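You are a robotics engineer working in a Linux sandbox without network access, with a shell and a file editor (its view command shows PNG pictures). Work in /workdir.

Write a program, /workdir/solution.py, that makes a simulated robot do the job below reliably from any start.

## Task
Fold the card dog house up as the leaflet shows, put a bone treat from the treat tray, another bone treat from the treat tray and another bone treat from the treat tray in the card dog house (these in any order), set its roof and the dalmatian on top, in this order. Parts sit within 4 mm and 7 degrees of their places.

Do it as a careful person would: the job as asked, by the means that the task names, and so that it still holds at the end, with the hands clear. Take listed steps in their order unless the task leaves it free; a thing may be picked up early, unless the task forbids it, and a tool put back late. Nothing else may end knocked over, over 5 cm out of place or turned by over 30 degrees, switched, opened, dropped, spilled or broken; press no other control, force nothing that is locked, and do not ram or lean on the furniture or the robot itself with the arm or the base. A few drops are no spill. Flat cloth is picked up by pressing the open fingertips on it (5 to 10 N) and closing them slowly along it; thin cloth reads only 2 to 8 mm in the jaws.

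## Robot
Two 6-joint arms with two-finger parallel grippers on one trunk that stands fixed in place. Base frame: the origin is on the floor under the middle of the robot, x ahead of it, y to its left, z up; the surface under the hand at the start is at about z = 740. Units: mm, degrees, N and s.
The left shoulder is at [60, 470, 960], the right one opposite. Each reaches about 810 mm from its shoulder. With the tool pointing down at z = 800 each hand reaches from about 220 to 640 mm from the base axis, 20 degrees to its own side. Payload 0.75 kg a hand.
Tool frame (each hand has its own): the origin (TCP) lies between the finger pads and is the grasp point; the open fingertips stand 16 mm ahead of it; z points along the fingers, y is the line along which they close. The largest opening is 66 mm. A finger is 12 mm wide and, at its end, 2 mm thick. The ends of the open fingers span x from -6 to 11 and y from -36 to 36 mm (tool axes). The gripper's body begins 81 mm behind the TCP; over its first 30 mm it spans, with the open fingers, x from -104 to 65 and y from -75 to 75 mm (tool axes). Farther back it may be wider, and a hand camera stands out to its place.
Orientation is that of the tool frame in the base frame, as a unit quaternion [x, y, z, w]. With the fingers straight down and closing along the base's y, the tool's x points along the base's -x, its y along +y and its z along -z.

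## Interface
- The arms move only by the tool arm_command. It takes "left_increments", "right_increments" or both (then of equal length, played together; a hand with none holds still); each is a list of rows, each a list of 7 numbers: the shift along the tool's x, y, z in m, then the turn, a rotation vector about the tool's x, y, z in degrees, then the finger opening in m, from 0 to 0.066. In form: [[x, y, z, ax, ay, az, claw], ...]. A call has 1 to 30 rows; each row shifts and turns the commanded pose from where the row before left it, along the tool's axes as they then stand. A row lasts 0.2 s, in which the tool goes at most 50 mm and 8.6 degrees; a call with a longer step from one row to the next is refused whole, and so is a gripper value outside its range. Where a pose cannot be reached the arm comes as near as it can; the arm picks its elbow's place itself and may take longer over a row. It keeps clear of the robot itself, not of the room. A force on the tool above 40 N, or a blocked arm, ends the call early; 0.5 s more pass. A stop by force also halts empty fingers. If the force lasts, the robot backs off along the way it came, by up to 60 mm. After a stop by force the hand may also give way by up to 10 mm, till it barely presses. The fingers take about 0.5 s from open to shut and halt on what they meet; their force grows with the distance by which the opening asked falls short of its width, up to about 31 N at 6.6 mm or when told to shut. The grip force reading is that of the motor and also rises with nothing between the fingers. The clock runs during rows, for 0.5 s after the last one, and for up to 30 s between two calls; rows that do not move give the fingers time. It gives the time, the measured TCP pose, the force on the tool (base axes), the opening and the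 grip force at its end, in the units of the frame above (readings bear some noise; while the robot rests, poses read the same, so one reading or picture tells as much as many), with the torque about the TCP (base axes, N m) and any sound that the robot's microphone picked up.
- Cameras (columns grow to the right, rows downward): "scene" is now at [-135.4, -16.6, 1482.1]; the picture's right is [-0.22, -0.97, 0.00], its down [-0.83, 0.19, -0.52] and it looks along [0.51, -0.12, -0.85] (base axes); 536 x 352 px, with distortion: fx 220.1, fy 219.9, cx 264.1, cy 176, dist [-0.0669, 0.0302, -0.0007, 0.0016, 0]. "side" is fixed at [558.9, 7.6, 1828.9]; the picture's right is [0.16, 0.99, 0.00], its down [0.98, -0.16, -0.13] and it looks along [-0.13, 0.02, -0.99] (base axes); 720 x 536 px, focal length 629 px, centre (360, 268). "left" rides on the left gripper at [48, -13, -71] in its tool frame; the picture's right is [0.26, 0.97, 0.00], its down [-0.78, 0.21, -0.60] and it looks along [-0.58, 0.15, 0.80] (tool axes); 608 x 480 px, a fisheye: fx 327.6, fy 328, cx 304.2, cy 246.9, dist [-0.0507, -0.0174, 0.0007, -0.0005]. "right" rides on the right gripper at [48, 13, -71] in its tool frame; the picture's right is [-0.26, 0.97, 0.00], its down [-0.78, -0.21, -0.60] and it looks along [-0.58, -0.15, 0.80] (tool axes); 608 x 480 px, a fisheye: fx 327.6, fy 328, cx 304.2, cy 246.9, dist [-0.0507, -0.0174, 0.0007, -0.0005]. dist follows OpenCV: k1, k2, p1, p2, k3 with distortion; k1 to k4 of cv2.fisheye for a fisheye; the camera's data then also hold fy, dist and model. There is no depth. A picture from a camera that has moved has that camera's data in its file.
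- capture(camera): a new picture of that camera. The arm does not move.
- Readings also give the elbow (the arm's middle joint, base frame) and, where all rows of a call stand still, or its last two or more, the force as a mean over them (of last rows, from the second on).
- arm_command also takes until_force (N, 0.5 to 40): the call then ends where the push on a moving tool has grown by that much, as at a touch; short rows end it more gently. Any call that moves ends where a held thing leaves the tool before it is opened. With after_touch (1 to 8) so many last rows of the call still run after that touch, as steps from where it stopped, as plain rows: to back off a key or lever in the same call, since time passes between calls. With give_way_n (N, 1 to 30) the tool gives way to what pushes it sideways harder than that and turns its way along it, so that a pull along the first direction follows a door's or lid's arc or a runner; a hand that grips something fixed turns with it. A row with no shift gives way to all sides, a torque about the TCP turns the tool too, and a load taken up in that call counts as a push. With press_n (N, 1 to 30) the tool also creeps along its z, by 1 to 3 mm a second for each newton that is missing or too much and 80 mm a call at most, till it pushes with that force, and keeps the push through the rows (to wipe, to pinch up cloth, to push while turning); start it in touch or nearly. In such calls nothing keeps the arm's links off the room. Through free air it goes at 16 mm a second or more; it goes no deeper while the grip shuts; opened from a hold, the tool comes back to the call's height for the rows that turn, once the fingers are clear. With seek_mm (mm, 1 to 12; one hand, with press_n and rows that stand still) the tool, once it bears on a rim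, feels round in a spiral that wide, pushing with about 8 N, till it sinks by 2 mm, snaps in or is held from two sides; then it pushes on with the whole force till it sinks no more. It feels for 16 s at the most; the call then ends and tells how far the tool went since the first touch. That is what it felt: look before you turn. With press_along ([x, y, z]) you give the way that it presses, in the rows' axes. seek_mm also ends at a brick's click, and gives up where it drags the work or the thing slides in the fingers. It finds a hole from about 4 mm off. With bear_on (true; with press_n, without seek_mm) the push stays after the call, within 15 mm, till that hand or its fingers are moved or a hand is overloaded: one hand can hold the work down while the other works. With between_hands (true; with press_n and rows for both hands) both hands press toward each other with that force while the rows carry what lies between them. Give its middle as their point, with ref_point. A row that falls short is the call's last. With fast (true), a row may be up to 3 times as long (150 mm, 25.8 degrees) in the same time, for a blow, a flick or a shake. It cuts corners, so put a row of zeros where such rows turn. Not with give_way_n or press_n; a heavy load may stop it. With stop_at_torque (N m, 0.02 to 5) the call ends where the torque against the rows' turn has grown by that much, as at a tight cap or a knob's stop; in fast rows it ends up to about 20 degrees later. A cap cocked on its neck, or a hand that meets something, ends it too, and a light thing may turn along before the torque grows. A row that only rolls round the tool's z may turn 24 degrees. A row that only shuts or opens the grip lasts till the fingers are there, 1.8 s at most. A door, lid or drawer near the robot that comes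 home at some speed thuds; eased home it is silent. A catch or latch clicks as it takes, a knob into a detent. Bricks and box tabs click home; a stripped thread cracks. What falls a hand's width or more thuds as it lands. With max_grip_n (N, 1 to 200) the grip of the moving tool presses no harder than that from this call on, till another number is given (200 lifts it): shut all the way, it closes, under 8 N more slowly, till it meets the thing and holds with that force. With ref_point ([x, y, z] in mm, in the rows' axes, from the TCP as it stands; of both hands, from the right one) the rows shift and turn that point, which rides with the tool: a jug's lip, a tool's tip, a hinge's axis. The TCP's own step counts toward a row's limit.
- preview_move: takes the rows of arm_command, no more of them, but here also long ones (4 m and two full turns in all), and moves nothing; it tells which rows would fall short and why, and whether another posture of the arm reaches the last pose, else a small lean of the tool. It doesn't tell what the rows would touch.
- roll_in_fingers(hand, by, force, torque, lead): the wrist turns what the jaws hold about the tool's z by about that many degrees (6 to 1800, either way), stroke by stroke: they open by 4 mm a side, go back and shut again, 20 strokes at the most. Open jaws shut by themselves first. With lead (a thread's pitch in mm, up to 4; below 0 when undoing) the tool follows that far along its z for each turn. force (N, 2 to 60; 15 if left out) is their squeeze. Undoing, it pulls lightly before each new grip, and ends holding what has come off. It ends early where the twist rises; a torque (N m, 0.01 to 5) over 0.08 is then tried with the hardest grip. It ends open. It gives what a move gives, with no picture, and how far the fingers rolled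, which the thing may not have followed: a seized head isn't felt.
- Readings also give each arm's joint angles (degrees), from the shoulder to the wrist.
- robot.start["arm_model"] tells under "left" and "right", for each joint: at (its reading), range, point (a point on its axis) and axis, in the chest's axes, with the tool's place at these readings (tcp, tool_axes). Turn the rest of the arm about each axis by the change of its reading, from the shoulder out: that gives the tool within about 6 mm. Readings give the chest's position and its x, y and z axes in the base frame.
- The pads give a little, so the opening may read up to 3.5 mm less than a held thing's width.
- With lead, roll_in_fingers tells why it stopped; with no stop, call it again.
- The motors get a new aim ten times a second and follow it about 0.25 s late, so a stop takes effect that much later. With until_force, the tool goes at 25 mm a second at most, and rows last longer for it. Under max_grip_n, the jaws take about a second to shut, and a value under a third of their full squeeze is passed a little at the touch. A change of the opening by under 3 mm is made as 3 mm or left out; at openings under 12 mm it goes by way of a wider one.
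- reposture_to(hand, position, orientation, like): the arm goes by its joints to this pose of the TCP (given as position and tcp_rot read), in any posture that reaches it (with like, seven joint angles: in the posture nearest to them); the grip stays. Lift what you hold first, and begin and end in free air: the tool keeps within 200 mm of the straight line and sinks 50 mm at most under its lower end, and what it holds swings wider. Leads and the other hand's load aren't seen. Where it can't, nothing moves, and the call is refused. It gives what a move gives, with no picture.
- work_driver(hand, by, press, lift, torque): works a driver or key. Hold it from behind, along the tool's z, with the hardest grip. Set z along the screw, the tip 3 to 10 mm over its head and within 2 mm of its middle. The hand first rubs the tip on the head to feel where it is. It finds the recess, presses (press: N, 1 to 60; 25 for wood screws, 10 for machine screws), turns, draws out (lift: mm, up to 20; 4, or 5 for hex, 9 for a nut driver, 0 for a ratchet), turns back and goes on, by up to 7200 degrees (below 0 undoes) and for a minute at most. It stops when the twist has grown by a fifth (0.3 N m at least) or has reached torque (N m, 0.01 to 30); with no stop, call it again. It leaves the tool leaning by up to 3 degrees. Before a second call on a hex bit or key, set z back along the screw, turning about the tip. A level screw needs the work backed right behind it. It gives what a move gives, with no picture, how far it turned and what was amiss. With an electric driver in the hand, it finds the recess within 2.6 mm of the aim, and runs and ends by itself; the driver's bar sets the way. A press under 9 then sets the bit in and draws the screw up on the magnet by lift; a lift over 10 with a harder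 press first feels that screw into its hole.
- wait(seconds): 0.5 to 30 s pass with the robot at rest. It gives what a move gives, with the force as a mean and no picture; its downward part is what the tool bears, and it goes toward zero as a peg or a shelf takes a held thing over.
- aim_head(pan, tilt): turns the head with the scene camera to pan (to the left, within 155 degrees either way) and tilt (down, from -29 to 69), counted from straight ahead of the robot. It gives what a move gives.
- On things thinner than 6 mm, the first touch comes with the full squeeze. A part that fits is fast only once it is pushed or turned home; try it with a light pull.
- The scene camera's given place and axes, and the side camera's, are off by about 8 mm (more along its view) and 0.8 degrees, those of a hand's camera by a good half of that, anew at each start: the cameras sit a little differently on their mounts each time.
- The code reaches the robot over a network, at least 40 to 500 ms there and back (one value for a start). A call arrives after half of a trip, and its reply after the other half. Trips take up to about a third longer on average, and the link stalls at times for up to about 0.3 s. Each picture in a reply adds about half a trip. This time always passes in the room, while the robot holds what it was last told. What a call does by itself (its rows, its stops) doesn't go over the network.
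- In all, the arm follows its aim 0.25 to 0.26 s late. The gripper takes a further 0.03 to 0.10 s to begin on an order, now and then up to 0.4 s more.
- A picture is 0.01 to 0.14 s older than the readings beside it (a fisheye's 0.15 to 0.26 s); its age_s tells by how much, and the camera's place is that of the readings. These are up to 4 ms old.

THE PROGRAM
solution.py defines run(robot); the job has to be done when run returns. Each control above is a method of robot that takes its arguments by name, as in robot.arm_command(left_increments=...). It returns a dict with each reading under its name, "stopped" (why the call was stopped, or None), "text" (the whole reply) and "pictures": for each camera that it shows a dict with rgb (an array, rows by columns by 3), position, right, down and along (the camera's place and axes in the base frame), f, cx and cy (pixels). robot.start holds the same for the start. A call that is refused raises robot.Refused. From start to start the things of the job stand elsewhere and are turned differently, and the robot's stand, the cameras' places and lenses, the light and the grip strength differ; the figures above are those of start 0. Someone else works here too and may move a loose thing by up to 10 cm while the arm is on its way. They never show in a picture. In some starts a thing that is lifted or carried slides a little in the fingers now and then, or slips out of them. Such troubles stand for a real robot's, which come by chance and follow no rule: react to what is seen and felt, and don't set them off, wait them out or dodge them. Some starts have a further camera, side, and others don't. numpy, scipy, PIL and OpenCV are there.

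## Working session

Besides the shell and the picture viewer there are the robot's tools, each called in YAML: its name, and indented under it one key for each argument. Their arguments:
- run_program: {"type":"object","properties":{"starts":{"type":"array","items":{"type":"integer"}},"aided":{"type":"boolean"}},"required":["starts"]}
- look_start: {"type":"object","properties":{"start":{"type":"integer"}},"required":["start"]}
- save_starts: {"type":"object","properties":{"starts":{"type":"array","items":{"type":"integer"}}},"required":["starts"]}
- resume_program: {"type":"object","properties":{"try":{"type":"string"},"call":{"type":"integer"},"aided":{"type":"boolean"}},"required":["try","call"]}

Start 0 reads:
clock: 0.0
left_position: [353.7, 222.1, 1013.0]
left_tcp_rot: [0.001, 1.0, 0.005, -0.005]
left_ft_force: [-0.2, -0.6, -0.7]
left_wrist_torque: [0.0, 0.0, -0.01]
left_gripper_width: 65.9
left_finger_force: 0.0
left_joint angles: [40.2, 5.9, 0.0, 91.7, 0.0, 83.3, 40.0]
left_elbow: [128.0, 411.9, 1251.9]
right_position: [285.9, -36.8, 1044.8]
right_tcp_rot: [-0.003, 1.0, -0.008, -0.003]
right_ft_force: [0.5, -0.3, 0.1]
right_wrist_torque: [0.01, 0.0, 0.01]
right_gripper_width: 65.9
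right_finger_force: 0.0
right_joint angles: [62.5, 28.6, 0.0, 51.9, 0.0, 100.5, 62.1]
right_elbow: [150.9, -296.1, 1194.9]
chest position: [-0.0, -0.1, 960.0]
chest axes: [[1.0, 0.0004, 0.0], [-0.0004, 1.0, 0.0], [0.0, 0.0, 1.0]]
head pan, tilt: [-12.9, 58.7]
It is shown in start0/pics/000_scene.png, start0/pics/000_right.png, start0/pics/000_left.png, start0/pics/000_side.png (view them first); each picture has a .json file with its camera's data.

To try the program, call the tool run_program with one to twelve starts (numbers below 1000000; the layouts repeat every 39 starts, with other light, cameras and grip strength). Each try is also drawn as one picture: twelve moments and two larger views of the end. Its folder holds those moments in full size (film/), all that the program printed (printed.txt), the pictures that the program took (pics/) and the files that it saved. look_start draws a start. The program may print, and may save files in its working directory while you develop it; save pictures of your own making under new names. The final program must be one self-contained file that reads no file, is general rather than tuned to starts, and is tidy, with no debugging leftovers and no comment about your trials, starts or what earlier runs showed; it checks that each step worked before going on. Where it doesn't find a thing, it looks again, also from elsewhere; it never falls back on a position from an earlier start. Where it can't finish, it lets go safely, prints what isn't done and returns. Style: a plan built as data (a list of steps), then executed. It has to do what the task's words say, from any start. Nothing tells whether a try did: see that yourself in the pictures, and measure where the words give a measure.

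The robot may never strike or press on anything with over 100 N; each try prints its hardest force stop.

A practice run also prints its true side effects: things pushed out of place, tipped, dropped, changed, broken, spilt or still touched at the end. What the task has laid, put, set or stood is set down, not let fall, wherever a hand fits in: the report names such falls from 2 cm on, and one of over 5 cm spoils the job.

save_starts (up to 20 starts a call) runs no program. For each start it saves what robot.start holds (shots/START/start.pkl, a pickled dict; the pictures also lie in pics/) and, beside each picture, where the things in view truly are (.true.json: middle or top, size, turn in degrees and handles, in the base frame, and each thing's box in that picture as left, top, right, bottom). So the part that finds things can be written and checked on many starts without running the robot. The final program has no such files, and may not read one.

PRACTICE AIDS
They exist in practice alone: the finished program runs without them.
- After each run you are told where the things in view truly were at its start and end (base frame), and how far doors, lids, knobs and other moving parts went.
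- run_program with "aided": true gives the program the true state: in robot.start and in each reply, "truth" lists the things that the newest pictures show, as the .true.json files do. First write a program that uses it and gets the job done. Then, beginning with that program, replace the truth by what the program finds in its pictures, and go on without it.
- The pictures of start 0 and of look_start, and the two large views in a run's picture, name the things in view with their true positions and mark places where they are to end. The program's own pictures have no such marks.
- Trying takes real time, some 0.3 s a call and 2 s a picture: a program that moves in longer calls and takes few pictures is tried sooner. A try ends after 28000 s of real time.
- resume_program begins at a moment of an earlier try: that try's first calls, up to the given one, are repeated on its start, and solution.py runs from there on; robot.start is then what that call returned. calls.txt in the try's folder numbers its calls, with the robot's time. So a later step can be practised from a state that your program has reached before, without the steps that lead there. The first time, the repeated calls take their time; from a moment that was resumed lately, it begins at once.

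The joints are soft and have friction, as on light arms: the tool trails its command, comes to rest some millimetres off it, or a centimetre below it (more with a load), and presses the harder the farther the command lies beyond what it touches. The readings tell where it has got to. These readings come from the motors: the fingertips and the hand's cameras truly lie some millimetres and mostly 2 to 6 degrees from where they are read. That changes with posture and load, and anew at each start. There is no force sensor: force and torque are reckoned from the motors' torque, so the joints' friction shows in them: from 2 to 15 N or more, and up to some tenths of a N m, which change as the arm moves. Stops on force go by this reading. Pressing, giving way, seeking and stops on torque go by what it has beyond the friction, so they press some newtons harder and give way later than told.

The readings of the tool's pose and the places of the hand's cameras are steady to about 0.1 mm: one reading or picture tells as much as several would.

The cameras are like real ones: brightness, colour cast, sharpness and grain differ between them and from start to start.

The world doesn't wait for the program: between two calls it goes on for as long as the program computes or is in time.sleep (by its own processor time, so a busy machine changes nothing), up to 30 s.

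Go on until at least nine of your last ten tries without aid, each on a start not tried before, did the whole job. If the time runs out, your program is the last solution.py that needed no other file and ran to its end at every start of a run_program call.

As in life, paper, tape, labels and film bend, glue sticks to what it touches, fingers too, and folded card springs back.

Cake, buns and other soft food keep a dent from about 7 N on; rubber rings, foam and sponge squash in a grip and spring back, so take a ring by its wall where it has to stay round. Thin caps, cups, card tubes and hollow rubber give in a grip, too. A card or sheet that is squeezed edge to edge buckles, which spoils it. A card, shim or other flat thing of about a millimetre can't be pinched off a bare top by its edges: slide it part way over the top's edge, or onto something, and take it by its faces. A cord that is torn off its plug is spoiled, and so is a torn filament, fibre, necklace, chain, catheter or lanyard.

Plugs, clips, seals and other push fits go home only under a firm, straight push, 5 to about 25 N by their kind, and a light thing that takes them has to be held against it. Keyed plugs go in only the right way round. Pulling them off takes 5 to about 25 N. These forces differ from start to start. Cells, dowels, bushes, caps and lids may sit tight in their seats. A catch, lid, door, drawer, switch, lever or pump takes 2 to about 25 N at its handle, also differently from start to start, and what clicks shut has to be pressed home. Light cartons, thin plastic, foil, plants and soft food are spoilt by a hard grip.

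```bash
cd /workdir; ls -laR . | head -50; for f in start0/pics/*.json; do echo $f; cat $f; echo; done
```

```text
.:
total 16
drwxr-xr-x  4 agent agent 4096 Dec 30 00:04 .
drwxr-xr-x 22 root  root  4096 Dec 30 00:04 ..
drwxr-xr-x  2 agent agent 4096 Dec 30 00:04 pics
drwxr-xr-x  3 agent agent 4096 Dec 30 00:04 start0

./pics:
total 8
drwxr-xr-x 2 agent agent 4096 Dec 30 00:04 .
drwxr-xr-x 4 agent agent 4096 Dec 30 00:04 ..

./start0:
total 12
drwxr-xr-x 3 agent agent 4096 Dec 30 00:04 .
drwxr-xr-x 4 agent agent 4096 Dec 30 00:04 ..
drwxr-xr-x 2 agent agent 4096 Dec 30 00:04 pics

./start0/pics:
total 1712
drwxr-xr-x 2 agent agent   4096 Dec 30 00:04 .
drwxr-xr-x 3 agent agent   4096 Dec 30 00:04 ..
-rw-r--r-- 1 agent agent    271 Jan  1  1970 000_left.json
-rw-r--r-- 1 agent agent 436147 Jan  1  1970 000_left.png
-rw-r--r-- 1 agent agent    275 Jan  1  1970 000_right.json
-rw-r--r-- 1 agent agent 382682 Jan  1  1970 000_right.png
-rw-r--r-- 1 agent agent    276 Jan  1  1970 000_scene.json
-rw-r--r-- 1 agent agent 277170 Jan  1  1970 000_scene.png
-rw-r--r-- 1 agent agent    191 Jan  1  1970 000_side.json
-rw-r--r-- 1 agent agent 626035 Jan  1  1970 000_side.png
start0/pics/000_left.json
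{"position": [306.3, 208.7, 1083.4], "right": [-0.2535, 0.9673, 0.0112], "down": [0.7816, 0.198, 0.5916], "along": [0.57, 0.1588, -0.8062], "f": 327.6, "cx": 304.2, "cy": 246.9, "fy": 328.0, "dist": [-0.0507, -0.0174, 0.0007, -0.0005], "model": "fisheye", "age_s": 0.199}
start0/pics/000_right.json
{"position": [238.5, -23.1, 1116.1], "right": [0.2511, 0.9678, -0.0171], "down": [0.7806, -0.192, 0.5947], "along": [0.5723, -0.1627, -0.8037], "f": 327.6, "cx": 304.2, "cy": 246.9, "fy": 328.0, "dist": [-0.0507, -0.0174, 0.0007, -0.0005], "model": "fisheye", "age_s": 0.228}
start0/pics/000_scene.json
{"position": [-135.4, -16.6, 1482.1], "right": [-0.2237, -0.9747, 0.0], "down": [-0.833, 0.1912, -0.5193], "along": [0.5061, -0.1162, -0.8546], "f": 220.1, "cx": 264.1, "cy": 176.0, "fy": 219.9, "dist": [-0.0669, 0.0302, -0.0007, 0.0016, 0], "model": "radial", "age_s": 0.031}
start0/pics/000_side.json
{"position": [558.9, 7.6, 1828.9], "right": [0.163, 0.9866, 0.0], "down": [0.978, -0.1616, -0.1321], "along": [-0.1304, 0.0215, -0.9912], "f": 629.0, "cx": 360.0, "cy": 268.0, "age_s": 0.049}
```

View /workdir/start0/pics/000_scene.png

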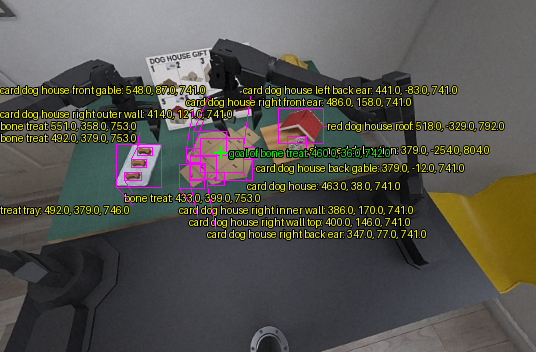

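View /workdir/start0/pics/000_right.png

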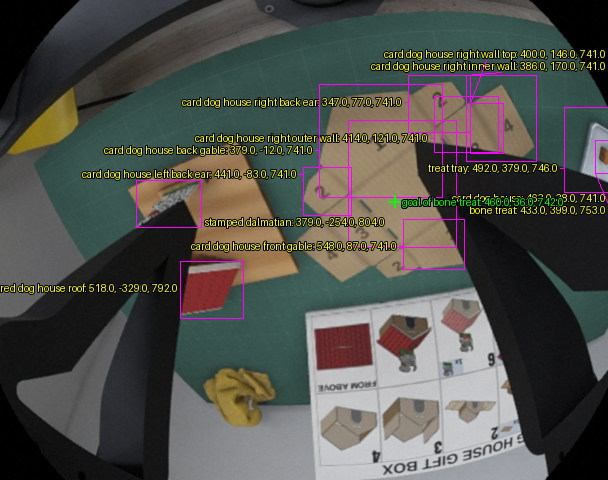

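View /workdir/start0/pics/000_left.png

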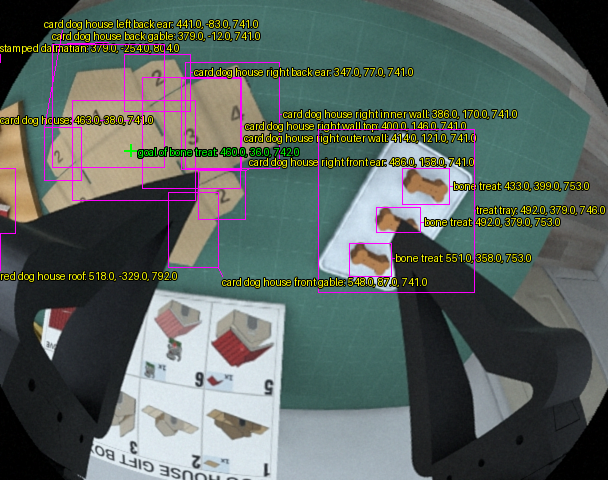

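View /workdir/start0/pics/000_side.png

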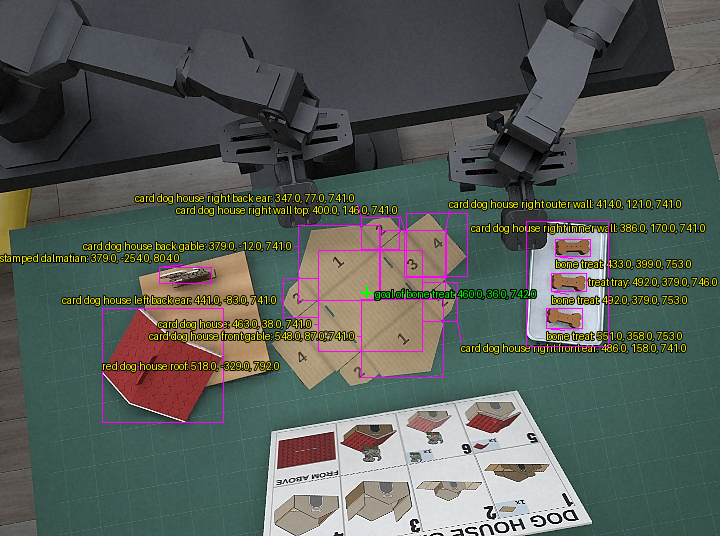

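save_starts:
  starts: [0,1,2,3,4,5,6,7,8,9,10,11,12,13,14,15,16,17,18,19]

```text
shots/0: start.pkl, pics/000_scene.true.json, pics/000_right.true.json, pics/000_left.true.json, pics/000_side.true.json
shots/1: start.pkl, pics/000_scene.true.json, pics/000_right.true.json, pics/000_left.true.json, pics/000_side.true.json
shots/2: start.pkl, pics/000_scene.true.json, pics/000_right.true.json, pics/000_left.true.json, pics/000_side.true.json
shots/3: start.pkl, pics/000_scene.true.json, pics/000_right.true.json, pics/000_left.true.json, pics/000_side.true.json
shots/4: start.pkl, pics/000_scene.true.json, pics/000_right.true.json, pics/000_left.true.json, pics/000_side.true.json
shots/5: start.pkl, pics/000_scene.true.json, pics/000_right.true.json, pics/000_left.true.json, pics/000_side.true.json
shots/6: start.pkl, pics/000_scene.true.json, pics/000_right.true.json, pics/000_left.true.json, pics/000_side.true.json
shots/7: start.pkl, pics/000_scene.true.json, pics/000_right.true.json, pics/000_left.true.json, pics/000_side.true.json
shots/8: start.pkl, pics/000_scene.true.json, pics/000_right.true.json, pics/000_left.true.json, pics/000_side.true.json
shots/9: start.pkl, pics/000_scene.true.json, pics/000_right.true.json, pics/000_left.true.json, pics/000_side.true.json
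shots/10: start.pkl, pics/000_scene.true.json, pics/000_right.true.json, pics/000_left.true.json, pics/000_side.true.json
shots/11: start.pkl, pics/000_scene.true.json, pics/000_right.true.json, pics/000_left.true.json, pics/000_side.true.json
shots/12: start.pkl, pics/000_scene.true.json, pics/000_right.true.json, pics/000_left.true.json, pics/000_side.true.json
shots/13: start.pkl, pics/000_scene.true.json, pics/000_right.true.json, pics/000_left.true.json, pics/000_side.true.json
shots/14: start.pkl, pics/000_scene.true.json, pics/000_right.true.json, pics/000_left.true.json, pics/000_side.true.json
shots/15: start.pkl, pics/000_scene.true.json, pics/000_right.true.json, pics/000_left.true.json, pics/000_side.true.json
shots/16: start.pkl, pics/000_scene.true.json, pics/000_right.true.json, pics/000_left.true.json, pics/000_side.true.json
shots/17: start.pkl, pics/000_scene.true.json, pics/000_right.true.json, pics/000_left.true.json, pics/000_side.true.json
shots/18: start.pkl, pics/000_scene.true.json, pics/000_right.true.json, pics/000_left.true.json, pics/000_side.true.json
shots/19: start.pkl, pics/000_scene.true.json, pics/000_right.true.json, pics/000_left.true.json, pics/000_side.true.json
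```

```bash
cd /workdir; ls; nproc; free -g; python3 -c "import cv2, scipy, numpy, sys; print(cv2.__version__, scipy.__version__, numpy.__version__, sys.version)"; pip list 2>/dev/null
```

```text
pics
shots
start0
2
               total        used        free      shared  buff/cache   available
Mem:               3           0           3           0           0           3
Swap:              0           0           0
4.12.0 1.16.1 2.3.5 3.13.15 (main, Aug  5 2026, 12:25:43) [GCC 15.3.0]
```

save_starts:
  starts: [20,21,22,23,24,25,26,27,28,29,30,31,32,33,34,35,36,37,38]

```text
shots/20: start.pkl, pics/000_scene.true.json, pics/000_right.true.json, pics/000_left.true.json, pics/000_side.true.json
shots/21: start.pkl, pics/000_scene.true.json, pics/000_right.true.json, pics/000_left.true.json, pics/000_side.true.json
shots/22: start.pkl, pics/000_scene.true.json, pics/000_right.true.json, pics/000_left.true.json, pics/000_side.true.json
shots/23: start.pkl, pics/000_scene.true.json, pics/000_right.true.json, pics/000_left.true.json, pics/000_side.true.json
shots/24: start.pkl, pics/000_scene.true.json, pics/000_right.true.json, pics/000_left.true.json, pics/000_side.true.json
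shots/25: start.pkl, pics/000_scene.true.json, pics/000_right.true.json, pics/000_left.true.json, pics/000_side.true.json
shots/26: start.pkl, pics/000_scene.true.json, pics/000_right.true.json, pics/000_left.true.json, pics/000_side.true.json
shots/27: start.pkl, pics/000_scene.true.json, pics/000_right.true.json, pics/000_left.true.json, pics/000_side.true.json
shots/28: start.pkl, pics/000_scene.true.json, pics/000_right.true.json, pics/000_left.true.json, pics/000_side.true.json
shots/29: start.pkl, pics/000_scene.true.json, pics/000_right.true.json, pics/000_left.true.json, pics/000_side.true.json
shots/30: start.pkl, pics/000_scene.true.json, pics/000_right.true.json, pics/000_left.true.json, pics/000_side.true.json
shots/31: start.pkl, pics/000_scene.true.json, pics/000_right.true.json, pics/000_left.true.json, pics/000_side.true.json
shots/32: start.pkl, pics/000_scene.true.json, pics/000_right.true.json, pics/000_left.true.json, pics/000_side.true.json
shots/33: start.pkl, pics/000_scene.true.json, pics/000_right.true.json, pics/000_left.true.json, pics/000_side.true.json
shots/34: start.pkl, pics/000_scene.true.json, pics/000_right.true.json, pics/000_left.true.json, pics/000_side.true.json
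shots/35: start.pkl, pics/000_scene.true.json, pics/000_right.true.json, pics/000_left.true.json, pics/000_side.true.json
shots/36: start.pkl, pics/000_scene.true.json, pics/000_right.true.json, pics/000_left.true.json, pics/000_side.true.json
shots/37: start.pkl, pics/000_scene.true.json, pics/000_right.true.json, pics/000_left.true.json, pics/000_side.true.json
shots/38: start.pkl, pics/000_scene.true.json, pics/000_right.true.json, pics/000_left.true.json, pics/000_side.true.json
```

```bash
cd /workdir; ls -R shots/0; cat shots/0/pics/000_side.true.json; python3 -c "
import pickle
d=pickle.load(open('shots/0/start.pkl','rb'))
for k,v in d.items():
    if k=='pictures':
        for c,p in v.items(): print(c,{kk:(vv if kk!='rgb' else vv.shape) for kk,vv in p.items()})
    else: print(k,':',v)
"
```

```text
shots/0:
pics
start.pkl

shots/0/pics:
000_left.json
000_left.png
000_left.true.json
000_right.json
000_right.png
000_right.true.json
000_scene.json
000_scene.png
000_scene.true.json
000_side.json
000_side.png
000_side.true.json
{"time_s": 0.0, "things": [{"name": "card dog house", "centre": [463.0, 38.0, 741.0], "size": [141.0, 112.0, 2.0], "yaw": 120.0, "tilt": 0, "foot_top_z": [740.0, 742.0], "box": [318, 250, 422, 351]}, {"name": "bone treat", "centre": [433.0, 399.0, 753.0], "size": [53.0, 25.0, 17.0], "yaw": 82.0, "tilt": 0, "foot_top_z": [745.0, 762.0], "box": [555, 239, 590, 256]}, {"name": "card dog house inside", "top": [460.0, 36.0, 742.0], "size": [102.0, 86.0], "yaw": 120.0}, {"name": "bone treat", "centre": [492.0, 379.0, 753.0], "size": [53.0, 25.0, 17.0], "yaw": 75.0, "tilt": 0, "foot_top_z": [745.0, 762.0], "box": [551, 273, 586, 291]}, {"name": "bone treat", "centre": [551.0, 358.0, 753.0], "size": [53.0, 25.0, 17.0], "yaw": 68.0, "tilt": 0, "foot_top_z":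 [745.0, 762.0], "box": [546, 308, 582, 328]}, {"name": "red dog house roof", "centre": [518.0, -329.0, 792.0], "size": [164.0, 127.0, 88.0], "yaw": -129.0, "tilt": 7, "foot_top_z": [740.0, 844.0], "box": [102, 308, 223, 422]}, {"name": "stamped dalmatian", "centre": [379.0, -254.0, 804.0], "size": [70.0, 2.0, 96.0], "yaw": -85.0, "tilt": 1, "foot_top_z": [755.0, 853.0], "box": [159, 267, 211, 283]}, {"name": "card dog house right inner wall", "centre": [386.0, 170.0, 741.0], "handles": [[377.0, 185.0, 741.0]], "moves": "turns", "axis": [0.86, 0.51, 0.0], "pivot": [399.0, 148.0, 741.0], "now": -0.0, "shut_open": [90.0, 0.0], "box": [406, 213, 467, 276]}, {"name": "card dog house right wall top", "centre": [400.0, 146.0, 741.0], "moves": "turns", "axis": [0.86, 0.51, 0.0], "pivot": [401.0, 144.0, 741.0], "now": -0.0, "shut_open": [90.0, 0.0], "box": [404, 230, 446, 277]}, {"name": "card dog house right outer wall", "centre": [414.0, 121.0, 741.0], "moves": "turns", "axis": [0.86, 0.51, 0.0], "pivot": [428.0, 99.0, 741.0], "now": 0.0, "shut_open": [90.0, 0.0], "box": [380, 230, 445, 298]}, {"name": "card dog house right front ear", "centre": [486.0, 158.0, 741.0], "handles": [[473.0, 173.0, 741.0]], "moves": "turns", "axis": [0.86, 0.51, 0.0], "pivot": [500.0, 138.0, 741.0], "now": 0.0, "shut_open": [90.0, 0.0], "box": [422, 282, 457, 321]}, {"name": "card dog house right back ear", "centre": [347.0, 77.0, 741.0], "handles": [[341.0, 96.0, 741.0]], "moves": "turns", "axis": [0.86, 0.51, 0.0], "pivot": [358.0, 55.0, 741.0], "now": 0.0, "shut_open": [90.0, 0.0], "box": [361, 217, 399, 249]}, {"name": "card dog house back gable", "centre": [379.0, -12.0, 741.0], "moves": "turns", "axis": [-0.51, 0.86, 0.0], "pivot": [415.0, 9.0, 741.0], "now": -0.0, "shut_open": [90.0, 0.0],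 "box": [298, 225, 379, 300]}, {"name": "treat tray", "centre": [492.0, 379.0, 746.0], "size": [130.0, 210.0, 12.0], "yaw": 75.0, "tilt": 0, "foot_top_z": [740.0, 752.0], "box": [526, 221, 608, 346]}, {"name": "card dog house left back ear", "centre": [441.0, -83.0, 741.0], "handles": [[454.0, -98.0, 741.0]], "moves": "turns", "axis": [-0.86, -0.51, 0.0], "pivot": [427.0, -63.0, 741.0], "now": 0.0, "shut_open": [90.0, 0.0], "box": [283, 278, 318, 317]}, {"name": "card dog house front gable", "centre": [548.0, 87.0, 741.0], "moves": "turns", "axis": [0.51, -0.86, 0.0], "pivot": [512.0, 66.0, 741.0], "now": -0.0, "shut_open": [90.0, 0.0], "box": [361, 299, 443, 377]}]}stopped : None
text : clock: 0.0
left_position: [353.7, 222.1, 1013.0]
left_tcp_rot: [0.001, 1.0, 0.005, -0.005]
left_ft_force: [-0.2, -0.6, -0.7]
left_wrist_torque: [0.0, 0.0, -0.01]
left_gripper_width: 65.9
left_finger_force: 0.0
left_joint angles: [40.2, 5.9, 0.0, 91.7, 0.0, 83.3, 40.0]
left_elbow: [128.0, 411.9, 1251.9]
right_position: [285.9, -36.8, 1044.8]
right_tcp_rot: [-0.003, 1.0, -0.008, -0.003]
right_ft_force: [0.5, -0.3, 0.1]
right_wrist_torque: [0.01, 0.0, 0.01]
right_gripper_width: 65.9
right_finger_force: 0.0
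right_joint angles: [62.5, 28.6, 0.0, 51.9, 0.0, 100.5, 62.1]
right_elbow: [150.9, -296.1, 1194.9]
chest position: [-0.0, -0.1, 960.0]
chest axes: [[1.0, 0.0004, 0.0], [-0.0004, 1.0, 0.0], [0.0, 0.0, 1.0]]
head pan, tilt: [-12.9, 58.7]
clock : 0.0
left_position : [353.7, 222.1, 1013.0]
left_tcp_rot : [0.001, 1.0, 0.005, -0.005]
left_ft_force : [-0.2, -0.6, -0.7]
left_wrist_torque : [0.0, 0.0, -0.01]
left_gripper_width : 65.9
left_finger_force : 0.0
left_joint angles : [40.2, 5.9, 0.0, 91.7, 0.0, 83.3, 40.0]
left_elbow : [128.0, 411.9, 1251.9]
right_position : [285.9, -36.8, 1044.8]
right_tcp_rot : [-0.003, 1.0, -0.008, -0.003]
right_ft_force : [0.5, -0.3, 0.1]
right_wrist_torque : [0.01, 0.0, 0.01]
right_gripper_width : 65.9
right_finger_force : 0.0
right_joint angles : [62.5, 28.6, 0.0, 51.9, 0.0, 100.5, 62.1]
right_elbow : [150.9, -296.1, 1194.9]
chest position : [-0.0, -0.1, 960.0]
chest axes : [[1.0, 0.0004, 0.0], [-0.0004, 1.0, 0.0], [0.0, 0.0, 1.0]]
head pan, tilt : [-12.9, 58.7]
scene {'position': array([-135.4,  -16.6, 1482.1]), 'right': array([-0.2237, -0.9747,  0.    ]), 'down': array([-0.833 ,  0.1912, -0.5193]), 'along': array([ 0.5061, -0.1162, -0.8546]), 'f': 220.1, 'cx': 264.1, 'cy': 176.0, 'fy': 219.9, 'dist': array([-0.0669,  0.0302, -0.0007,  0.0016,  0.    ]), 'model': 'radial', 'age_s': 0.031, 'rgb': (352, 536, 3)}
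right {'position': array([ 238.5,  -23.1, 1116.1]), 'right': array([ 0.2511,  0.9678, -0.0171]), 'down': array([ 0.7806, -0.192 ,  0.5947]), 'along': array([ 0.5723, -0.1627, -0.8037]), 'f': 327.6, 'cx': 304.2, 'cy': 246.9, 'fy': 328.0, 'dist': array([-0.0507, -0.0174,  0.0007, -0.0005]), 'model': 'fisheye', 'age_s': 0.228, 'rgb': (480, 608, 3)}
left {'position': array([ 306.3,  208.7, 1083.4]), 'right': array([-0.2535,  0.9673,  0.0112]), 'down': array([0.7816, 0.198 , 0.5916]), 'along': array([ 0.57  ,  0.1588, -0.8062]), 'f': 327.6, 'cx': 304.2, 'cy': 246.9, 'fy': 328.0, 'dist': array([-0.0507, -0.0174,  0.0007, -0.0005]), 'model': 'fisheye', 'age_s': 0.199, 'rgb': (480, 608, 3)}
side {'position': array([ 558.9,    7.6, 1828.9]), 'right': array([0.163 , 0.9866, 0.    ]), 'down': array([ 0.978 , -0.1616, -0.1321]), 'along': array([-0.1304,  0.0215, -0.9912]), 'f': 629.0, 'cx': 360.0, 'cy': 268.0, 'age_s': 0.049, 'rgb': (536, 720, 3)}
arm_model : {'left': {'at': [40.18, 5.86, 0.0, 91.71, -0.04, 83.27, 39.99], 'range': [[-175.0, 175.0], [-104.0, 70.0], [0.0, 0.0], [2.0, 178.0], [-175.0, 175.0], [-105.0, 126.0], [-175.0, 175.0]], 'point': [[60.0, 470.0, -48.0], [60.0, 470.0, 0.0], [60.0, 470.0, 0.0], [128.7, 412.0, 292.4], [280.1, 284.1, 266.0], [355.8, 220.1, 252.8], [354.7, 221.2, 148.1]], 'axis': [[0.0, 0.0, -1.0], [0.6453, 0.764, 0.0], [0.0, 0.0, 0.0], [0.6453, 0.764, 0.0], [-0.7573, 0.6396, 0.1318], [0.6453, 0.7639, 0.0006], [0.0109, -0.01, 0.9999]], 'slides': [False, False, False, False, False, False, False], 'tcp': [353.8, 222.1, 53.1], 'tool_axes': [[-0.9999, 0.0027, 0.0101], [0.0028, 0.9999, 0.01], [-0.0101, 0.01, -0.9999]]}, 'right': {'at': [62.45, 28.63, 0.0, 51.85, 0.02, 100.51, 62.14], 'range': [[-175.0, 175.0], [-104.0, 70.0], [0.0, 0.0], [2.0, 178.0], [-175.0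, 175.0], [-105.0, 126.0], [-175.0, 175.0]], 'point': [[60.0, -470.0, -48.0], [60.0, -470.0, 0.0], [60.0, -470.0, 0.0], [150.7, -296.2, 234.8], [241.9, -121.3, 267.9], [287.5, -33.9, 284.4], [286.6, -35.5, 179.7]], 'axis': [[0.0, 0.0, 1.0], [-0.8866, 0.4625, 0.0], [0.0, 0.0, 0.0], [-0.8866, 0.4625, 0.0], [0.4561, 0.8744, 0.1654], [-0.8867, 0.4624, 0.0004], [-0.0083, -0.0151, -0.9999]], 'slides': [False, False, False, False, False, False, False], 'tcp': [285.9, -36.9, 84.7], 'tool_axes': [[-1.0, -0.0047, 0.0076], [-0.0048, 0.9999, -0.015], [-0.0075, -0.0151, -0.9999]]}}
```

```bash
cd /workdir; mkdir -p dev v; cat > dev/table.py <<'E'
import json,glob,pickle
for s in range(39):
    T={}
    for c in ['side','scene','left','right']:
        for t in json.load(open(f'shots/{s}/pics/000_{c}.true.json'))['things']:
            n=t['name']
            if n=='bone treat':
                T.setdefault('bones',{})[tuple(t['centre'])]=t
            else: T[n]=t
    d=pickle.load(open(f'shots/{s}/start.pkl','rb'))
    f=lambda n: (T[n]['centre'],T[n]['yaw'],T[n]['size'],T[n]['tilt']) if n in T else None
    print(s,list(d['pictures']),'\n  H',f('card dog house'),'\n  R',f('red dog house roof'),'\n  D',f('stamped dalmatian'),'\n  T',f('treat tray'),[ (k,v['yaw'],v['size']) for k,v in T.get('bones',{}).items()], [n for n in T if not n.startswith('card') and n not in('red dog house roof','stamped dalmatian','treat tray','bones')])
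E
python3 dev/table.py
```

```text
0 ['scene', 'right', 'left', 'side'] 
  H ([463.0, 38.0, 741.0], 120.0, [141.0, 112.0, 2.0], 0) 
  R ([518.0, -329.0, 792.0], -129.0, [164.0, 127.0, 88.0], 7) 
  D ([379.0, -254.0, 804.0], -85.0, [70.0, 2.0, 96.0], 1) 
  T ([492.0, 379.0, 746.0], 75.0, [130.0, 210.0, 12.0], 0) [((433.0, 399.0, 753.0), 82.0, [53.0, 25.0, 17.0]), ((492.0, 379.0, 753.0), 75.0, [53.0, 25.0, 17.0]), ((551.0, 358.0, 753.0), 68.0, [53.0, 25.0, 17.0])] []
1 ['scene', 'right', 'left', 'side'] 
  H ([448.0, -68.0, 741.0], -53.0, [141.0, 112.0, 2.0], 0) 
  R ([476.0, -308.0, 792.0], 70.0, [164.0, 127.0, 88.0], 5) 
  D ([301.0, -401.0, 804.0], -84.0, [70.0, 2.0, 96.0], 1) 
  T None [((406.0, 225.0, 753.0), 121.0, [53.0, 25.0, 17.0]), ((465.0, 246.0, 753.0), 114.0, [53.0, 25.0, 17.0]), ((523.0, 267.0, 753.0), 107.0, [53.0, 25.0, 17.0])] []
2 ['scene', 'right', 'left', 'side'] 
  H ([391.0, -10.0, 741.0], -81.0, [141.0, 112.0, 2.0], 0) 
  R ([429.0, -374.0, 792.0], 140.0, [164.0, 127.0, 88.0], 6) 
  D ([276.0, -347.0, 804.0], -93.0, [70.0, 2.0, 96.0], 1) 
  T None [((459.0, 278.0, 753.0), -148.0, [53.0, 25.0, 17.0]), ((414.0, 394.0, 753.0), -162.0, [53.0, 25.0, 17.0]), ((437.0, 336.0, 753.0), -155.0, [53.0, 25.0, 17.0])] []
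3 ['scene', 'right', 'left', 'side'] 
  H ([400.0, -55.0, 741.0], -105.0, [141.0, 112.0, 2.0], 0) 
  R ([448.0, -415.0, 792.0], -133.0, [164.0, 127.0, 88.0], 7) 
  D ([323.0, -319.0, 804.0], -115.0, [70.0, 2.0, 96.0], 1) 
  T None [((363.0, 295.0, 753.0), 130.0, [53.0, 25.0, 17.0]), ((417.0, 325.0, 753.0), 123.0, [53.0, 25.0, 17.0]), ((471.0, 355.0, 753.0), 116.0, [53.0, 25.0, 17.0])] []
4 ['scene', 'right', 'left', 'side'] 
  H ([423.0, 74.0, 741.0], 125.0, [141.0, 112.0, 2.0], 0) 
  R ([516.0, -292.0, 795.0], -137.0, [164.0, 127.0, 88.0], 8) 
  D ([392.0, -310.0, 804.0], -76.0, [70.0, 2.0, 96.0], 1) 
  T ([413.0, 415.0, 746.0], -137.0, [130.0, 210.0, 12.0], 0) [((413.0, 415.0, 753.0), -137.0, [53.0, 25.0, 17.0]), ((373.0, 463.0, 753.0), -144.0, [53.0, 25.0, 17.0]), ((452.0, 367.0, 753.0), -130.0, [53.0, 25.0, 17.0])] []
5 ['scene', 'right', 'left', 'side'] 
  H ([404.0, 29.0, 741.0], -48.0, [141.0, 112.0, 2.0], 0) 
  R ([442.0, -257.0, 792.0], 85.0, [164.0, 127.0, 88.0], 6) 
  D ([315.0, -306.0, 804.0], -84.0, [70.0, 2.0, 96.0], 1) 
  T None [((368.0, 393.0, 753.0), -13.0, [53.0, 25.0, 17.0]), ((342.0, 336.0, 753.0), -20.0, [53.0, 25.0, 17.0]), ((317.0, 279.0, 753.0), -27.0, [53.0, 25.0, 17.0])] ['roof holder']
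6 ['scene', 'right', 'left', 'side'] 
  H ([345.0, 31.0, 741.0], 165.0, [141.0, 112.0, 2.0], 0) 
  R ([438.0, -321.0, 792.0], -23.0, [164.0, 127.0, 88.0], 5) 
  D ([289.0, -365.0, 804.0], -99.0, [70.0, 2.0, 96.0], 1) 
  T ([380.0, 284.0, 746.0], -107.0, [130.0, 210.0, 12.0], 0) [((438.0, 262.0, 753.0), -100.0, [53.0, 25.0, 17.0]), ((322.0, 306.0, 753.0), -114.0, [53.0, 25.0, 17.0]), ((380.0, 284.0, 753.0), -107.0, [53.0, 25.0, 17.0])] []
7 ['scene', 'right', 'left', 'side'] 
  H ([447.0, -9.0, 741.0], -66.0, [141.0, 112.0, 2.0], 0) 
  R ([492.0, -358.0, 792.0], -161.0, [164.0, 127.0, 88.0], 6) 
  D ([311.0, -387.0, 804.0], -96.0, [70.0, 2.0, 96.0], 1) 
  T ([467.0, 312.0, 746.0], -5.0, [130.0, 210.0, 12.0], 0) [((458.0, 251.0, 753.0), -12.0, [53.0, 25.0, 17.0]), ((477.0, 373.0, 753.0), 2.0, [53.0, 25.0, 17.0]), ((467.0, 312.0, 753.0), -5.0, [53.0, 25.0, 17.0])] []
8 ['scene', 'right', 'left', 'side'] 
  H ([439.0, -51.0, 741.0], -65.0, [141.0, 112.0, 2.0], 0) 
  R ([430.0, -391.0, 796.0], 115.0, [164.0, 127.0, 88.0], 3) 
  D ([288.0, -403.0, 804.0], -80.0, [70.0, 2.0, 96.0], 1) 
  T ([363.0, 260.0, 746.0], -80.0, [130.0, 210.0, 12.0], 0) [((425.0, 267.0, 753.0), -73.0, [53.0, 25.0, 17.0]), ((301.0, 253.0, 753.0), -87.0, [53.0, 25.0, 17.0]), ((363.0, 260.0, 753.0), -80.0, [53.0, 25.0, 17.0])] []
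9 ['scene', 'right', 'left', 'side'] 
  H ([397.0, 18.0, 741.0], -54.0, [141.0, 112.0, 2.0], 0) 
  R ([492.0, -246.0, 792.0], 120.0, [164.0, 127.0, 88.0], 6) 
  D ([334.0, -348.0, 804.0], -76.0, [70.0, 2.0, 96.0], 1) 
  T ([360.0, 390.0, 746.0], -112.0, [130.0, 210.0, 12.0], 0) [((416.0, 363.0, 753.0), -105.0, [53.0, 25.0, 17.0]), ((360.0, 390.0, 753.0), -112.0, [53.0, 25.0, 17.0]), ((304.0, 416.0, 753.0), -119.0, [53.0, 25.0, 17.0])] []
10 ['scene', 'right', 'left', 'side'] 
  H ([449.0, 29.0, 741.0], -60.0, [141.0, 112.0, 2.0], 0) 
  R ([527.0, -285.0, 792.0], 2.0, [164.0, 127.0, 88.0], 6) 
  D ([331.0, -338.0, 804.0], -96.0, [70.0, 2.0, 96.0], 1) 
  T ([518.0, 279.0, 746.0], -11.0, [130.0, 210.0, 12.0], 0) [((518.0, 279.0, 753.0), -11.0, [53.0, 25.0, 17.0]), ((533.0, 339.0, 753.0), -4.0, [53.0, 25.0, 17.0]), ((503.0, 219.0, 753.0), -18.0, [53.0, 25.0, 17.0])] []
11 ['scene', 'right', 'left', 'side'] 
  H ([457.0, -97.0, 741.0], -87.0, [141.0, 112.0, 2.0], 0) 
  R ([501.0, -333.0, 792.0], -81.0, [164.0, 127.0, 88.0], 5) 
  D ([302.0, -422.0, 804.0], -92.0, [70.0, 2.0, 96.0], 1) 
  T None [((435.0, 229.0, 753.0), 174.0, [53.0, 25.0, 17.0]), ((453.0, 289.0, 753.0), 167.0, [53.0, 25.0, 17.0]), ((471.0, 348.0, 753.0), 160.0, [53.0, 25.0, 17.0])] []
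12 ['scene', 'right', 'left', 'side'] 
  H ([416.0, 70.0, 741.0], 91.0, [141.0, 112.0, 2.0], 0) 
  R ([510.0, -283.0, 792.0], 104.0, [164.0, 127.0, 88.0], 6) 
  D ([399.0, -272.0, 804.0], -76.0, [70.0, 2.0, 96.0], 1) 
  T None [((493.0, 310.0, 753.0), -3.0, [53.0, 25.0, 17.0]), ((492.0, 434.0, 753.0), 11.0, [53.0, 25.0, 17.0]), ((493.0, 372.0, 753.0), 4.0, [53.0, 25.0, 17.0])] []
13 ['scene', 'right', 'left', 'side'] 
  H ([290.0, -76.0, 741.0], 150.0, [141.0, 112.0, 2.0], 0) 
  R ([403.0, -289.0, 793.0], 56.0, [164.0, 127.0, 88.0], 6) 
  D ([277.0, -328.0, 804.0], -106.0, [70.0, 2.0, 96.0], 1) 
  T ([433.0, 263.0, 746.0], -150.0, [130.0, 210.0, 12.0], 0) [((460.0, 207.0, 753.0), -143.0, [53.0, 25.0, 17.0]), ((433.0, 263.0, 753.0), -150.0, [53.0, 25.0, 17.0]), ((406.0, 319.0, 753.0), -157.0, [53.0, 25.0, 17.0])] []
14 ['scene', 'right', 'left', 'side'] 
  H ([373.0, 110.0, 741.0], -167.0, [141.0, 112.0, 2.0], 0) 
  R ([425.0, -210.0, 792.0], 21.0, [164.0, 127.0, 88.0], 6) 
  D ([281.0, -297.0, 804.0], -97.0, [70.0, 2.0, 96.0], 1) 
  T ([374.0, 416.0, 746.0], 68.0, [130.0, 210.0, 12.0], 0) [((318.0, 443.0, 753.0), 75.0, [53.0, 25.0, 17.0]), ((430.0, 390.0, 753.0), 61.0, [53.0, 25.0, 17.0]), ((374.0, 416.0, 753.0), 68.0, [53.0, 25.0, 17.0])] []
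15 ['scene', 'right', 'left', 'side'] 
  H ([304.0, -84.0, 741.0], -128.0, [141.0, 112.0, 2.0], 0) 
  R ([418.0, -344.0, 792.0], 18.0, [164.0, 127.0, 88.0], 6) 
  D ([276.0, -376.0, 804.0], -86.0, [70.0, 2.0, 96.0], 1) 
  T None [((315.0, 256.0, 753.0), 134.0, [53.0, 25.0, 17.0]), ((367.0, 290.0, 753.0), 127.0, [53.0, 25.0, 17.0]), ((419.0, 324.0, 753.0), 120.0, [53.0, 25.0, 17.0])] ['roof holder']
16 ['scene', 'right', 'left', 'side'] 
  H ([450.0, -76.0, 741.0], -92.0, [141.0, 112.0, 2.0], 0) 
  R ([415.0, -364.0, 796.0], 29.0, [164.0, 127.0, 88.0], 3) 
  D ([290.0, -385.0, 804.0], -95.0, [70.0, 2.0, 96.0], 1) 
  T None [((413.0, 354.0, 753.0), 151.0, [53.0, 25.0, 17.0]), ((387.0, 298.0, 753.0), 158.0, [53.0, 25.0, 17.0]), ((360.0, 242.0, 753.0), 165.0, [53.0, 25.0, 17.0])] []
17 ['scene', 'right', 'left', 'side'] 
  H ([349.0, 1.0, 741.0], -80.0, [141.0, 112.0, 2.0], 0) 
  R ([453.0, -329.0, 792.0], 105.0, [164.0, 127.0, 88.0], 7) 
  D ([268.0, -360.0, 804.0], -93.0, [70.0, 2.0, 96.0], 1) 
  T ([369.0, 333.0, 746.0], 84.0, [130.0, 210.0, 12.0], 0) [((369.0, 333.0, 753.0), 84.0, [53.0, 25.0, 17.0]), ((308.0, 344.0, 753.0), 91.0, [53.0, 25.0, 17.0]), ((430.0, 323.0, 753.0), 77.0, [53.0, 25.0, 17.0])] []
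18 ['scene', 'right', 'left', 'side'] 
  H ([452.0, 109.0, 741.0], -85.0, [141.0, 112.0, 2.0], 0) 
  R ([401.0, -202.0, 792.0], 82.0, [164.0, 127.0, 88.0], 5) 
  D ([281.0, -192.0, 804.0], -121.0, [70.0, 2.0, 96.0], 1) 
  T ([297.0, 455.0, 746.0], 170.0, [130.0, 210.0, 12.0], 0) [((297.0, 455.0, 753.0), 170.0, [53.0, 25.0, 17.0]), ((312.0, 516.0, 753.0), 163.0, [53.0, 25.0, 17.0]), ((283.0, 395.0, 753.0), 177.0, [53.0, 25.0, 17.0])] []
19 ['scene', 'right', 'left', 'side'] 
  H ([469.0, -37.0, 741.0], -59.0, [141.0, 112.0, 2.0], 0) 
  R ([488.0, -305.0, 792.0], 69.0, [164.0, 127.0, 88.0], 6) 
  D ([351.0, -399.0, 804.0], -89.0, [70.0, 2.0, 96.0], 1) 
  T ([371.0, 280.0, 746.0], -164.0, [130.0, 210.0, 12.0], 0) [((371.0, 280.0, 753.0), -164.0, [53.0, 25.0, 17.0]), ((385.0, 219.0, 753.0), -157.0, [53.0, 25.0, 17.0]), ((357.0, 341.0, 753.0), -171.0, [53.0, 25.0, 17.0])] []
20 ['scene', 'right', 'left', 'side'] 
  H ([426.0, 144.0, 741.0], -55.0, [141.0, 112.0, 2.0], 0) 
  R ([470.0, -292.0, 792.0], 91.0, [164.0, 127.0, 88.0], 6) 
  D ([298.0, -247.0, 804.0], -78.0, [70.0, 2.0, 96.0], 1) 
  T ([344.0, 462.0, 746.0], 66.0, [130.0, 210.0, 12.0], 0) [((399.0, 433.0, 753.0), 59.0, [53.0, 25.0, 17.0]), ((344.0, 462.0, 753.0), 66.0, [53.0, 25.0, 17.0]), ((289.0, 491.0, 753.0), 73.0, [53.0, 25.0, 17.0])] []
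21 ['scene', 'right', 'left', 'side'] 
  H ([449.0, -22.0, 741.0], -26.0, [141.0, 112.0, 2.0], 0) 
  R ([543.0, -301.0, 792.0], -98.0, [164.0, 127.0, 88.0], 6) 
  D ([453.0, -387.0, 804.0], -88.0, [70.0, 2.0, 96.0], 1) 
  T None [((561.0, 237.0, 753.0), -157.0, [53.0, 25.0, 17.0]), ((540.0, 295.0, 753.0), -164.0, [53.0, 25.0, 17.0]), ((581.0, 178.0, 753.0), -150.0, [53.0, 25.0, 17.0])] []
22 ['scene', 'right', 'left', 'side'] 
  H ([373.0, 66.0, 741.0], -76.0, [141.0, 112.0, 2.0], 0) 
  R ([447.0, -196.0, 793.0], 46.0, [164.0, 127.0, 88.0], 6) 
  D ([294.0, -216.0, 804.0], -111.0, [70.0, 2.0, 96.0], 1) 
  T None [((429.0, 328.0, 753.0), -6.0, [53.0, 25.0, 17.0]), ((432.0, 390.0, 753.0), 1.0, [53.0, 25.0, 17.0]), ((435.0, 452.0, 753.0), 8.0, [53.0, 25.0, 17.0])] []
23 ['scene', 'right', 'left', 'side'] 
  H ([446.0, 55.0, 741.0], -112.0, [141.0, 112.0, 2.0], 0) 
  R ([436.0, -319.0, 792.0], -84.0, [164.0, 127.0, 88.0], 7) 
  D ([283.0, -298.0, 804.0], -110.0, [70.0, 2.0, 96.0], 1) 
  T ([471.0, 357.0, 746.0], 101.0, [130.0, 210.0, 12.0], 0) [((409.0, 349.0, 753.0), 108.0, [53.0, 25.0, 17.0]), ((471.0, 357.0, 753.0), 101.0, [53.0, 25.0, 17.0]), ((532.0, 365.0, 753.0), 94.0, [53.0, 25.0, 17.0])] []
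24 ['scene', 'right', 'left', 'side'] 
  H ([368.0, 122.0, 741.0], 103.0, [141.0, 112.0, 2.0], 0) 
  R ([433.0, -268.0, 792.0], 165.0, [164.0, 127.0, 88.0], 6) 
  D ([280.0, -270.0, 804.0], -73.0, [70.0, 2.0, 96.0], 1) 
  T ([368.0, 392.0, 746.0], 80.0, [130.0, 210.0, 12.0], 0) [((428.0, 378.0, 753.0), 73.0, [53.0, 25.0, 17.0]), ((368.0, 392.0, 753.0), 80.0, [53.0, 25.0, 17.0]), ((308.0, 407.0, 753.0), 87.0, [53.0, 25.0, 17.0])] []
25 ['scene', 'right', 'left', 'side'] 
  H ([439.0, 36.0, 741.0], 62.0, [141.0, 112.0, 2.0], 0) 
  R ([511.0, -438.0, 792.0], 123.0, [164.0, 127.0, 88.0], 6) 
  D ([392.0, -390.0, 804.0], -80.0, [70.0, 2.0, 96.0], 1) 
  T None [((514.0, 325.0, 753.0), 48.0, [53.0, 25.0, 17.0]), ((557.0, 281.0, 753.0), 41.0, [53.0, 25.0, 17.0]), ((470.0, 369.0, 753.0), 55.0, [53.0, 25.0, 17.0])] ['roof holder']
26 ['scene', 'right', 'left', 'side'] 
  H ([487.0, -17.0, 741.0], -82.0, [141.0, 112.0, 2.0], 0) 
  R ([481.0, -359.0, 792.0], 172.0, [164.0, 127.0, 88.0], 6) 
  D ([318.0, -358.0, 804.0], -109.0, [70.0, 2.0, 96.0], 1) 
  T ([327.0, 280.0, 746.0], -179.0, [130.0, 210.0, 12.0], 0) [((327.0, 280.0, 753.0), -179.0, [53.0, 25.0, 17.0]), ((324.0, 218.0, 753.0), -172.0, [53.0, 25.0, 17.0]), ((329.0, 342.0, 753.0), 174.0, [53.0, 25.0, 17.0])] []
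27 ['scene', 'right', 'left', 'side'] 
  H ([452.0, 44.0, 741.0], -109.0, [141.0, 112.0, 2.0], 0) 
  R ([450.0, -313.0, 796.0], -24.0, [164.0, 127.0, 88.0], 3) 
  D ([311.0, -345.0, 804.0], -69.0, [70.0, 2.0, 96.0], 1) 
  T ([357.0, 357.0, 746.0], 159.0, [130.0, 210.0, 12.0], 0) [((331.0, 300.0, 753.0), 166.0, [53.0, 25.0, 17.0]), ((382.0, 413.0, 753.0), 152.0, [53.0, 25.0, 17.0]), ((357.0, 357.0, 753.0), 159.0, [53.0, 25.0, 17.0])] []
28 ['scene', 'right', 'left', 'side'] 
  H ([330.0, 157.0, 741.0], -85.0, [141.0, 112.0, 2.0], 0) 
  R ([429.0, -165.0, 792.0], -78.0, [164.0, 127.0, 88.0], 4) 
  D ([286.0, -251.0, 804.0], -66.0, [70.0, 2.0, 96.0], 1) 
  T ([389.0, 459.0, 746.0], 165.0, [130.0, 210.0, 12.0], 0) [((389.0, 459.0, 753.0), 165.0, [53.0, 25.0, 17.0]), ((409.0, 518.0, 753.0), 158.0, [53.0, 25.0, 17.0]), ((369.0, 401.0, 753.0), 172.0, [53.0, 25.0, 17.0])] ['roof holder']
29 ['scene', 'right', 'left', 'side'] 
  H ([373.0, 45.0, 741.0], -87.0, [141.0, 112.0, 2.0], 0) 
  R ([401.0, -271.0, 792.0], -178.0, [164.0, 127.0, 88.0], 4) 
  D ([281.0, -331.0, 804.0], -96.0, [70.0, 2.0, 96.0], 1) 
  T ([374.0, 382.0, 746.0], 35.0, [130.0, 210.0, 12.0], 0) [((374.0, 382.0, 753.0), 35.0, [53.0, 25.0, 17.0]), ((406.0, 329.0, 753.0), 28.0, [53.0, 25.0, 17.0]), ((342.0, 435.0, 753.0), 42.0, [53.0, 25.0, 17.0])] []
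30 ['scene', 'right', 'left', 'side'] 
  H ([395.0, -55.0, 741.0], 28.0, [141.0, 112.0, 2.0], 0) 
  R ([457.0, -481.0, 792.0], 96.0, [164.0, 127.0, 88.0], 6) 
  D ([295.0, -465.0, 804.0], -71.0, [70.0, 2.0, 96.0], 1) 
  T None [((463.0, 232.0, 753.0), -134.0, [53.0, 25.0, 17.0]), ((421.0, 278.0, 753.0), -141.0, [53.0, 25.0, 17.0]), ((505.0, 186.0, 753.0), -127.0, [53.0, 25.0, 17.0])] []
31 ['scene', 'right', 'left', 'side'] 
  H ([426.0, 81.0, 741.0], -125.0, [141.0, 112.0, 2.0], 0) 
  R ([450.0, -263.0, 792.0], 52.0, [164.0, 127.0, 88.0], 6) 
  D ([321.0, -334.0, 804.0], -78.0, [70.0, 2.0, 96.0], 1) 
  T ([441.0, 376.0, 746.0], -66.0, [130.0, 210.0, 12.0], 0) [((441.0, 376.0, 753.0), -66.0, [53.0, 25.0, 17.0]), ((383.0, 354.0, 753.0), -73.0, [53.0, 25.0, 17.0]), ((499.0, 397.0, 753.0), -59.0, [53.0, 25.0, 17.0])] []
32 ['scene', 'right', 'left', 'side'] 
  H ([484.0, 0.0, 741.0], 69.0, [141.0, 112.0, 2.0], 0) 
  R ([551.0, -364.0, 792.0], -125.0, [164.0, 127.0, 88.0], 7) 
  D ([409.0, -290.0, 804.0], -99.0, [70.0, 2.0, 96.0], 1) 
  T ([405.0, 284.0, 746.0], -1.0, [130.0, 210.0, 12.0], 0) [((411.0, 346.0, 753.0), 6.0, [53.0, 25.0, 17.0]), ((400.0, 222.0, 753.0), -8.0, [53.0, 25.0, 17.0]), ((405.0, 284.0, 753.0), -1.0, [53.0, 25.0, 17.0])] []
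33 ['scene', 'right', 'left', 'side'] 
  H ([468.0, -48.0, 741.0], -80.0, [141.0, 112.0, 2.0], 0) 
  R ([507.0, -370.0, 792.0], -116.0, [164.0, 127.0, 88.0], 7) 
  D ([346.0, -326.0, 804.0], -92.0, [70.0, 2.0, 96.0], 1) 
  T None [((407.0, 277.0, 753.0), -44.0, [53.0, 25.0, 17.0]), ((448.0, 323.0, 753.0), -37.0, [53.0, 25.0, 17.0]), ((489.0, 370.0, 753.0), -30.0, [53.0, 25.0, 17.0])] []
34 ['scene', 'right', 'left', 'side'] 
  H ([416.0, 54.0, 741.0], 71.0, [141.0, 112.0, 2.0], 0) 
  R ([403.0, -358.0, 792.0], 92.0, [164.0, 127.0, 88.0], 6) 
  D ([289.0, -245.0, 804.0], -98.0, [70.0, 2.0, 96.0], 1) 
  T None [((473.0, 405.0, 753.0), -41.0, [53.0, 25.0, 17.0]), ((375.0, 329.0, 753.0), -55.0, [53.0, 25.0, 17.0]), ((424.0, 367.0, 753.0), -48.0, [53.0, 25.0, 17.0])] ['roof holder']
35 ['scene', 'right', 'left', 'side'] 
  H ([360.0, 113.0, 741.0], -121.0, [141.0, 112.0, 2.0], 0) 
  R ([362.0, -205.0, 792.0], -84.0, [164.0, 127.0, 88.0], 6) 
  D ([288.0, -323.0, 804.0], -60.0, [70.0, 2.0, 96.0], 1) 
  T ([310.0, 372.0, 746.0], 0.0, [130.0, 210.0, 12.0], 0) [((314.0, 434.0, 753.0), 7.0, [53.0, 25.0, 17.0]), ((310.0, 372.0, 753.0), 0.0, [53.0, 25.0, 17.0]), ((306.0, 310.0, 753.0), -7.0, [53.0, 25.0, 17.0])] []
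36 ['scene', 'right', 'left', 'side'] 
  H ([497.0, -21.0, 741.0], -66.0, [141.0, 112.0, 2.0], 0) 
  R ([504.0, -407.0, 792.0], -72.0, [164.0, 127.0, 88.0], 6) 
  D ([395.0, -355.0, 804.0], -88.0, [70.0, 2.0, 96.0], 1) 
  T ([461.0, 305.0, 746.0], -60.0, [130.0, 210.0, 12.0], 0) [((516.0, 332.0, 753.0), -53.0, [53.0, 25.0, 17.0]), ((405.0, 277.0, 753.0), -67.0, [53.0, 25.0, 17.0]), ((461.0, 305.0, 753.0), -60.0, [53.0, 25.0, 17.0])] []
37 ['scene', 'right', 'left', 'side'] 
  H ([346.0, -52.0, 741.0], -100.0, [141.0, 112.0, 2.0], 0) 
  R ([447.0, -308.0, 796.0], 73.0, [164.0, 127.0, 88.0], 3) 
  D ([320.0, -332.0, 804.0], -89.0, [70.0, 2.0, 96.0], 1) 
  T ([479.0, 288.0, 746.0], -102.0, [130.0, 210.0, 12.0], 0) [((479.0, 288.0, 753.0), -102.0, [53.0, 25.0, 17.0]), ((539.0, 272.0, 753.0), -95.0, [53.0, 25.0, 17.0]), ((419.0, 305.0, 753.0), -109.0, [53.0, 25.0, 17.0])] []
38 ['scene', 'right', 'left', 'side'] 
  H ([436.0, 31.0, 741.0], -108.0, [141.0, 112.0, 2.0], 0) 
  R ([480.0, -380.0, 792.0], -14.0, [164.0, 127.0, 88.0], 6) 
  D ([303.0, -394.0, 804.0], -95.0, [70.0, 2.0, 96.0], 1) 
  T ([339.0, 308.0, 746.0], -177.0, [130.0, 210.0, 12.0], 0) [((340.0, 370.0, 753.0), 176.0, [53.0, 25.0, 17.0]), ((339.0, 246.0, 753.0), -170.0, [53.0, 25.0, 17.0]), ((339.0, 308.0, 753.0), -177.0, [53.0, 25.0, 17.0])] []
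```

```bash
cd /workdir; python3 -c "
import cv2,numpy as np
for k in range(0,39,12):
    ims=[cv2.resize(cv2.imread(f'shots/{s}/pics/000_side.png'),(480,357),interpolation=cv2.INTER_AREA) for s in range(k,min(k+12,39))]
    for i,im in enumerate(ims): cv2.putText(im,str(k+i),(5,25),0,0.8,(0,255,255),2)
    while len(ims)<12: ims.append(ims[0]*0)
    cv2.imwrite(f'v/side{k}.png',np.vstack([np.hstack(ims[i:i+4]) for i in range(0,12,4)]))
"
```

```text
(no output)
```

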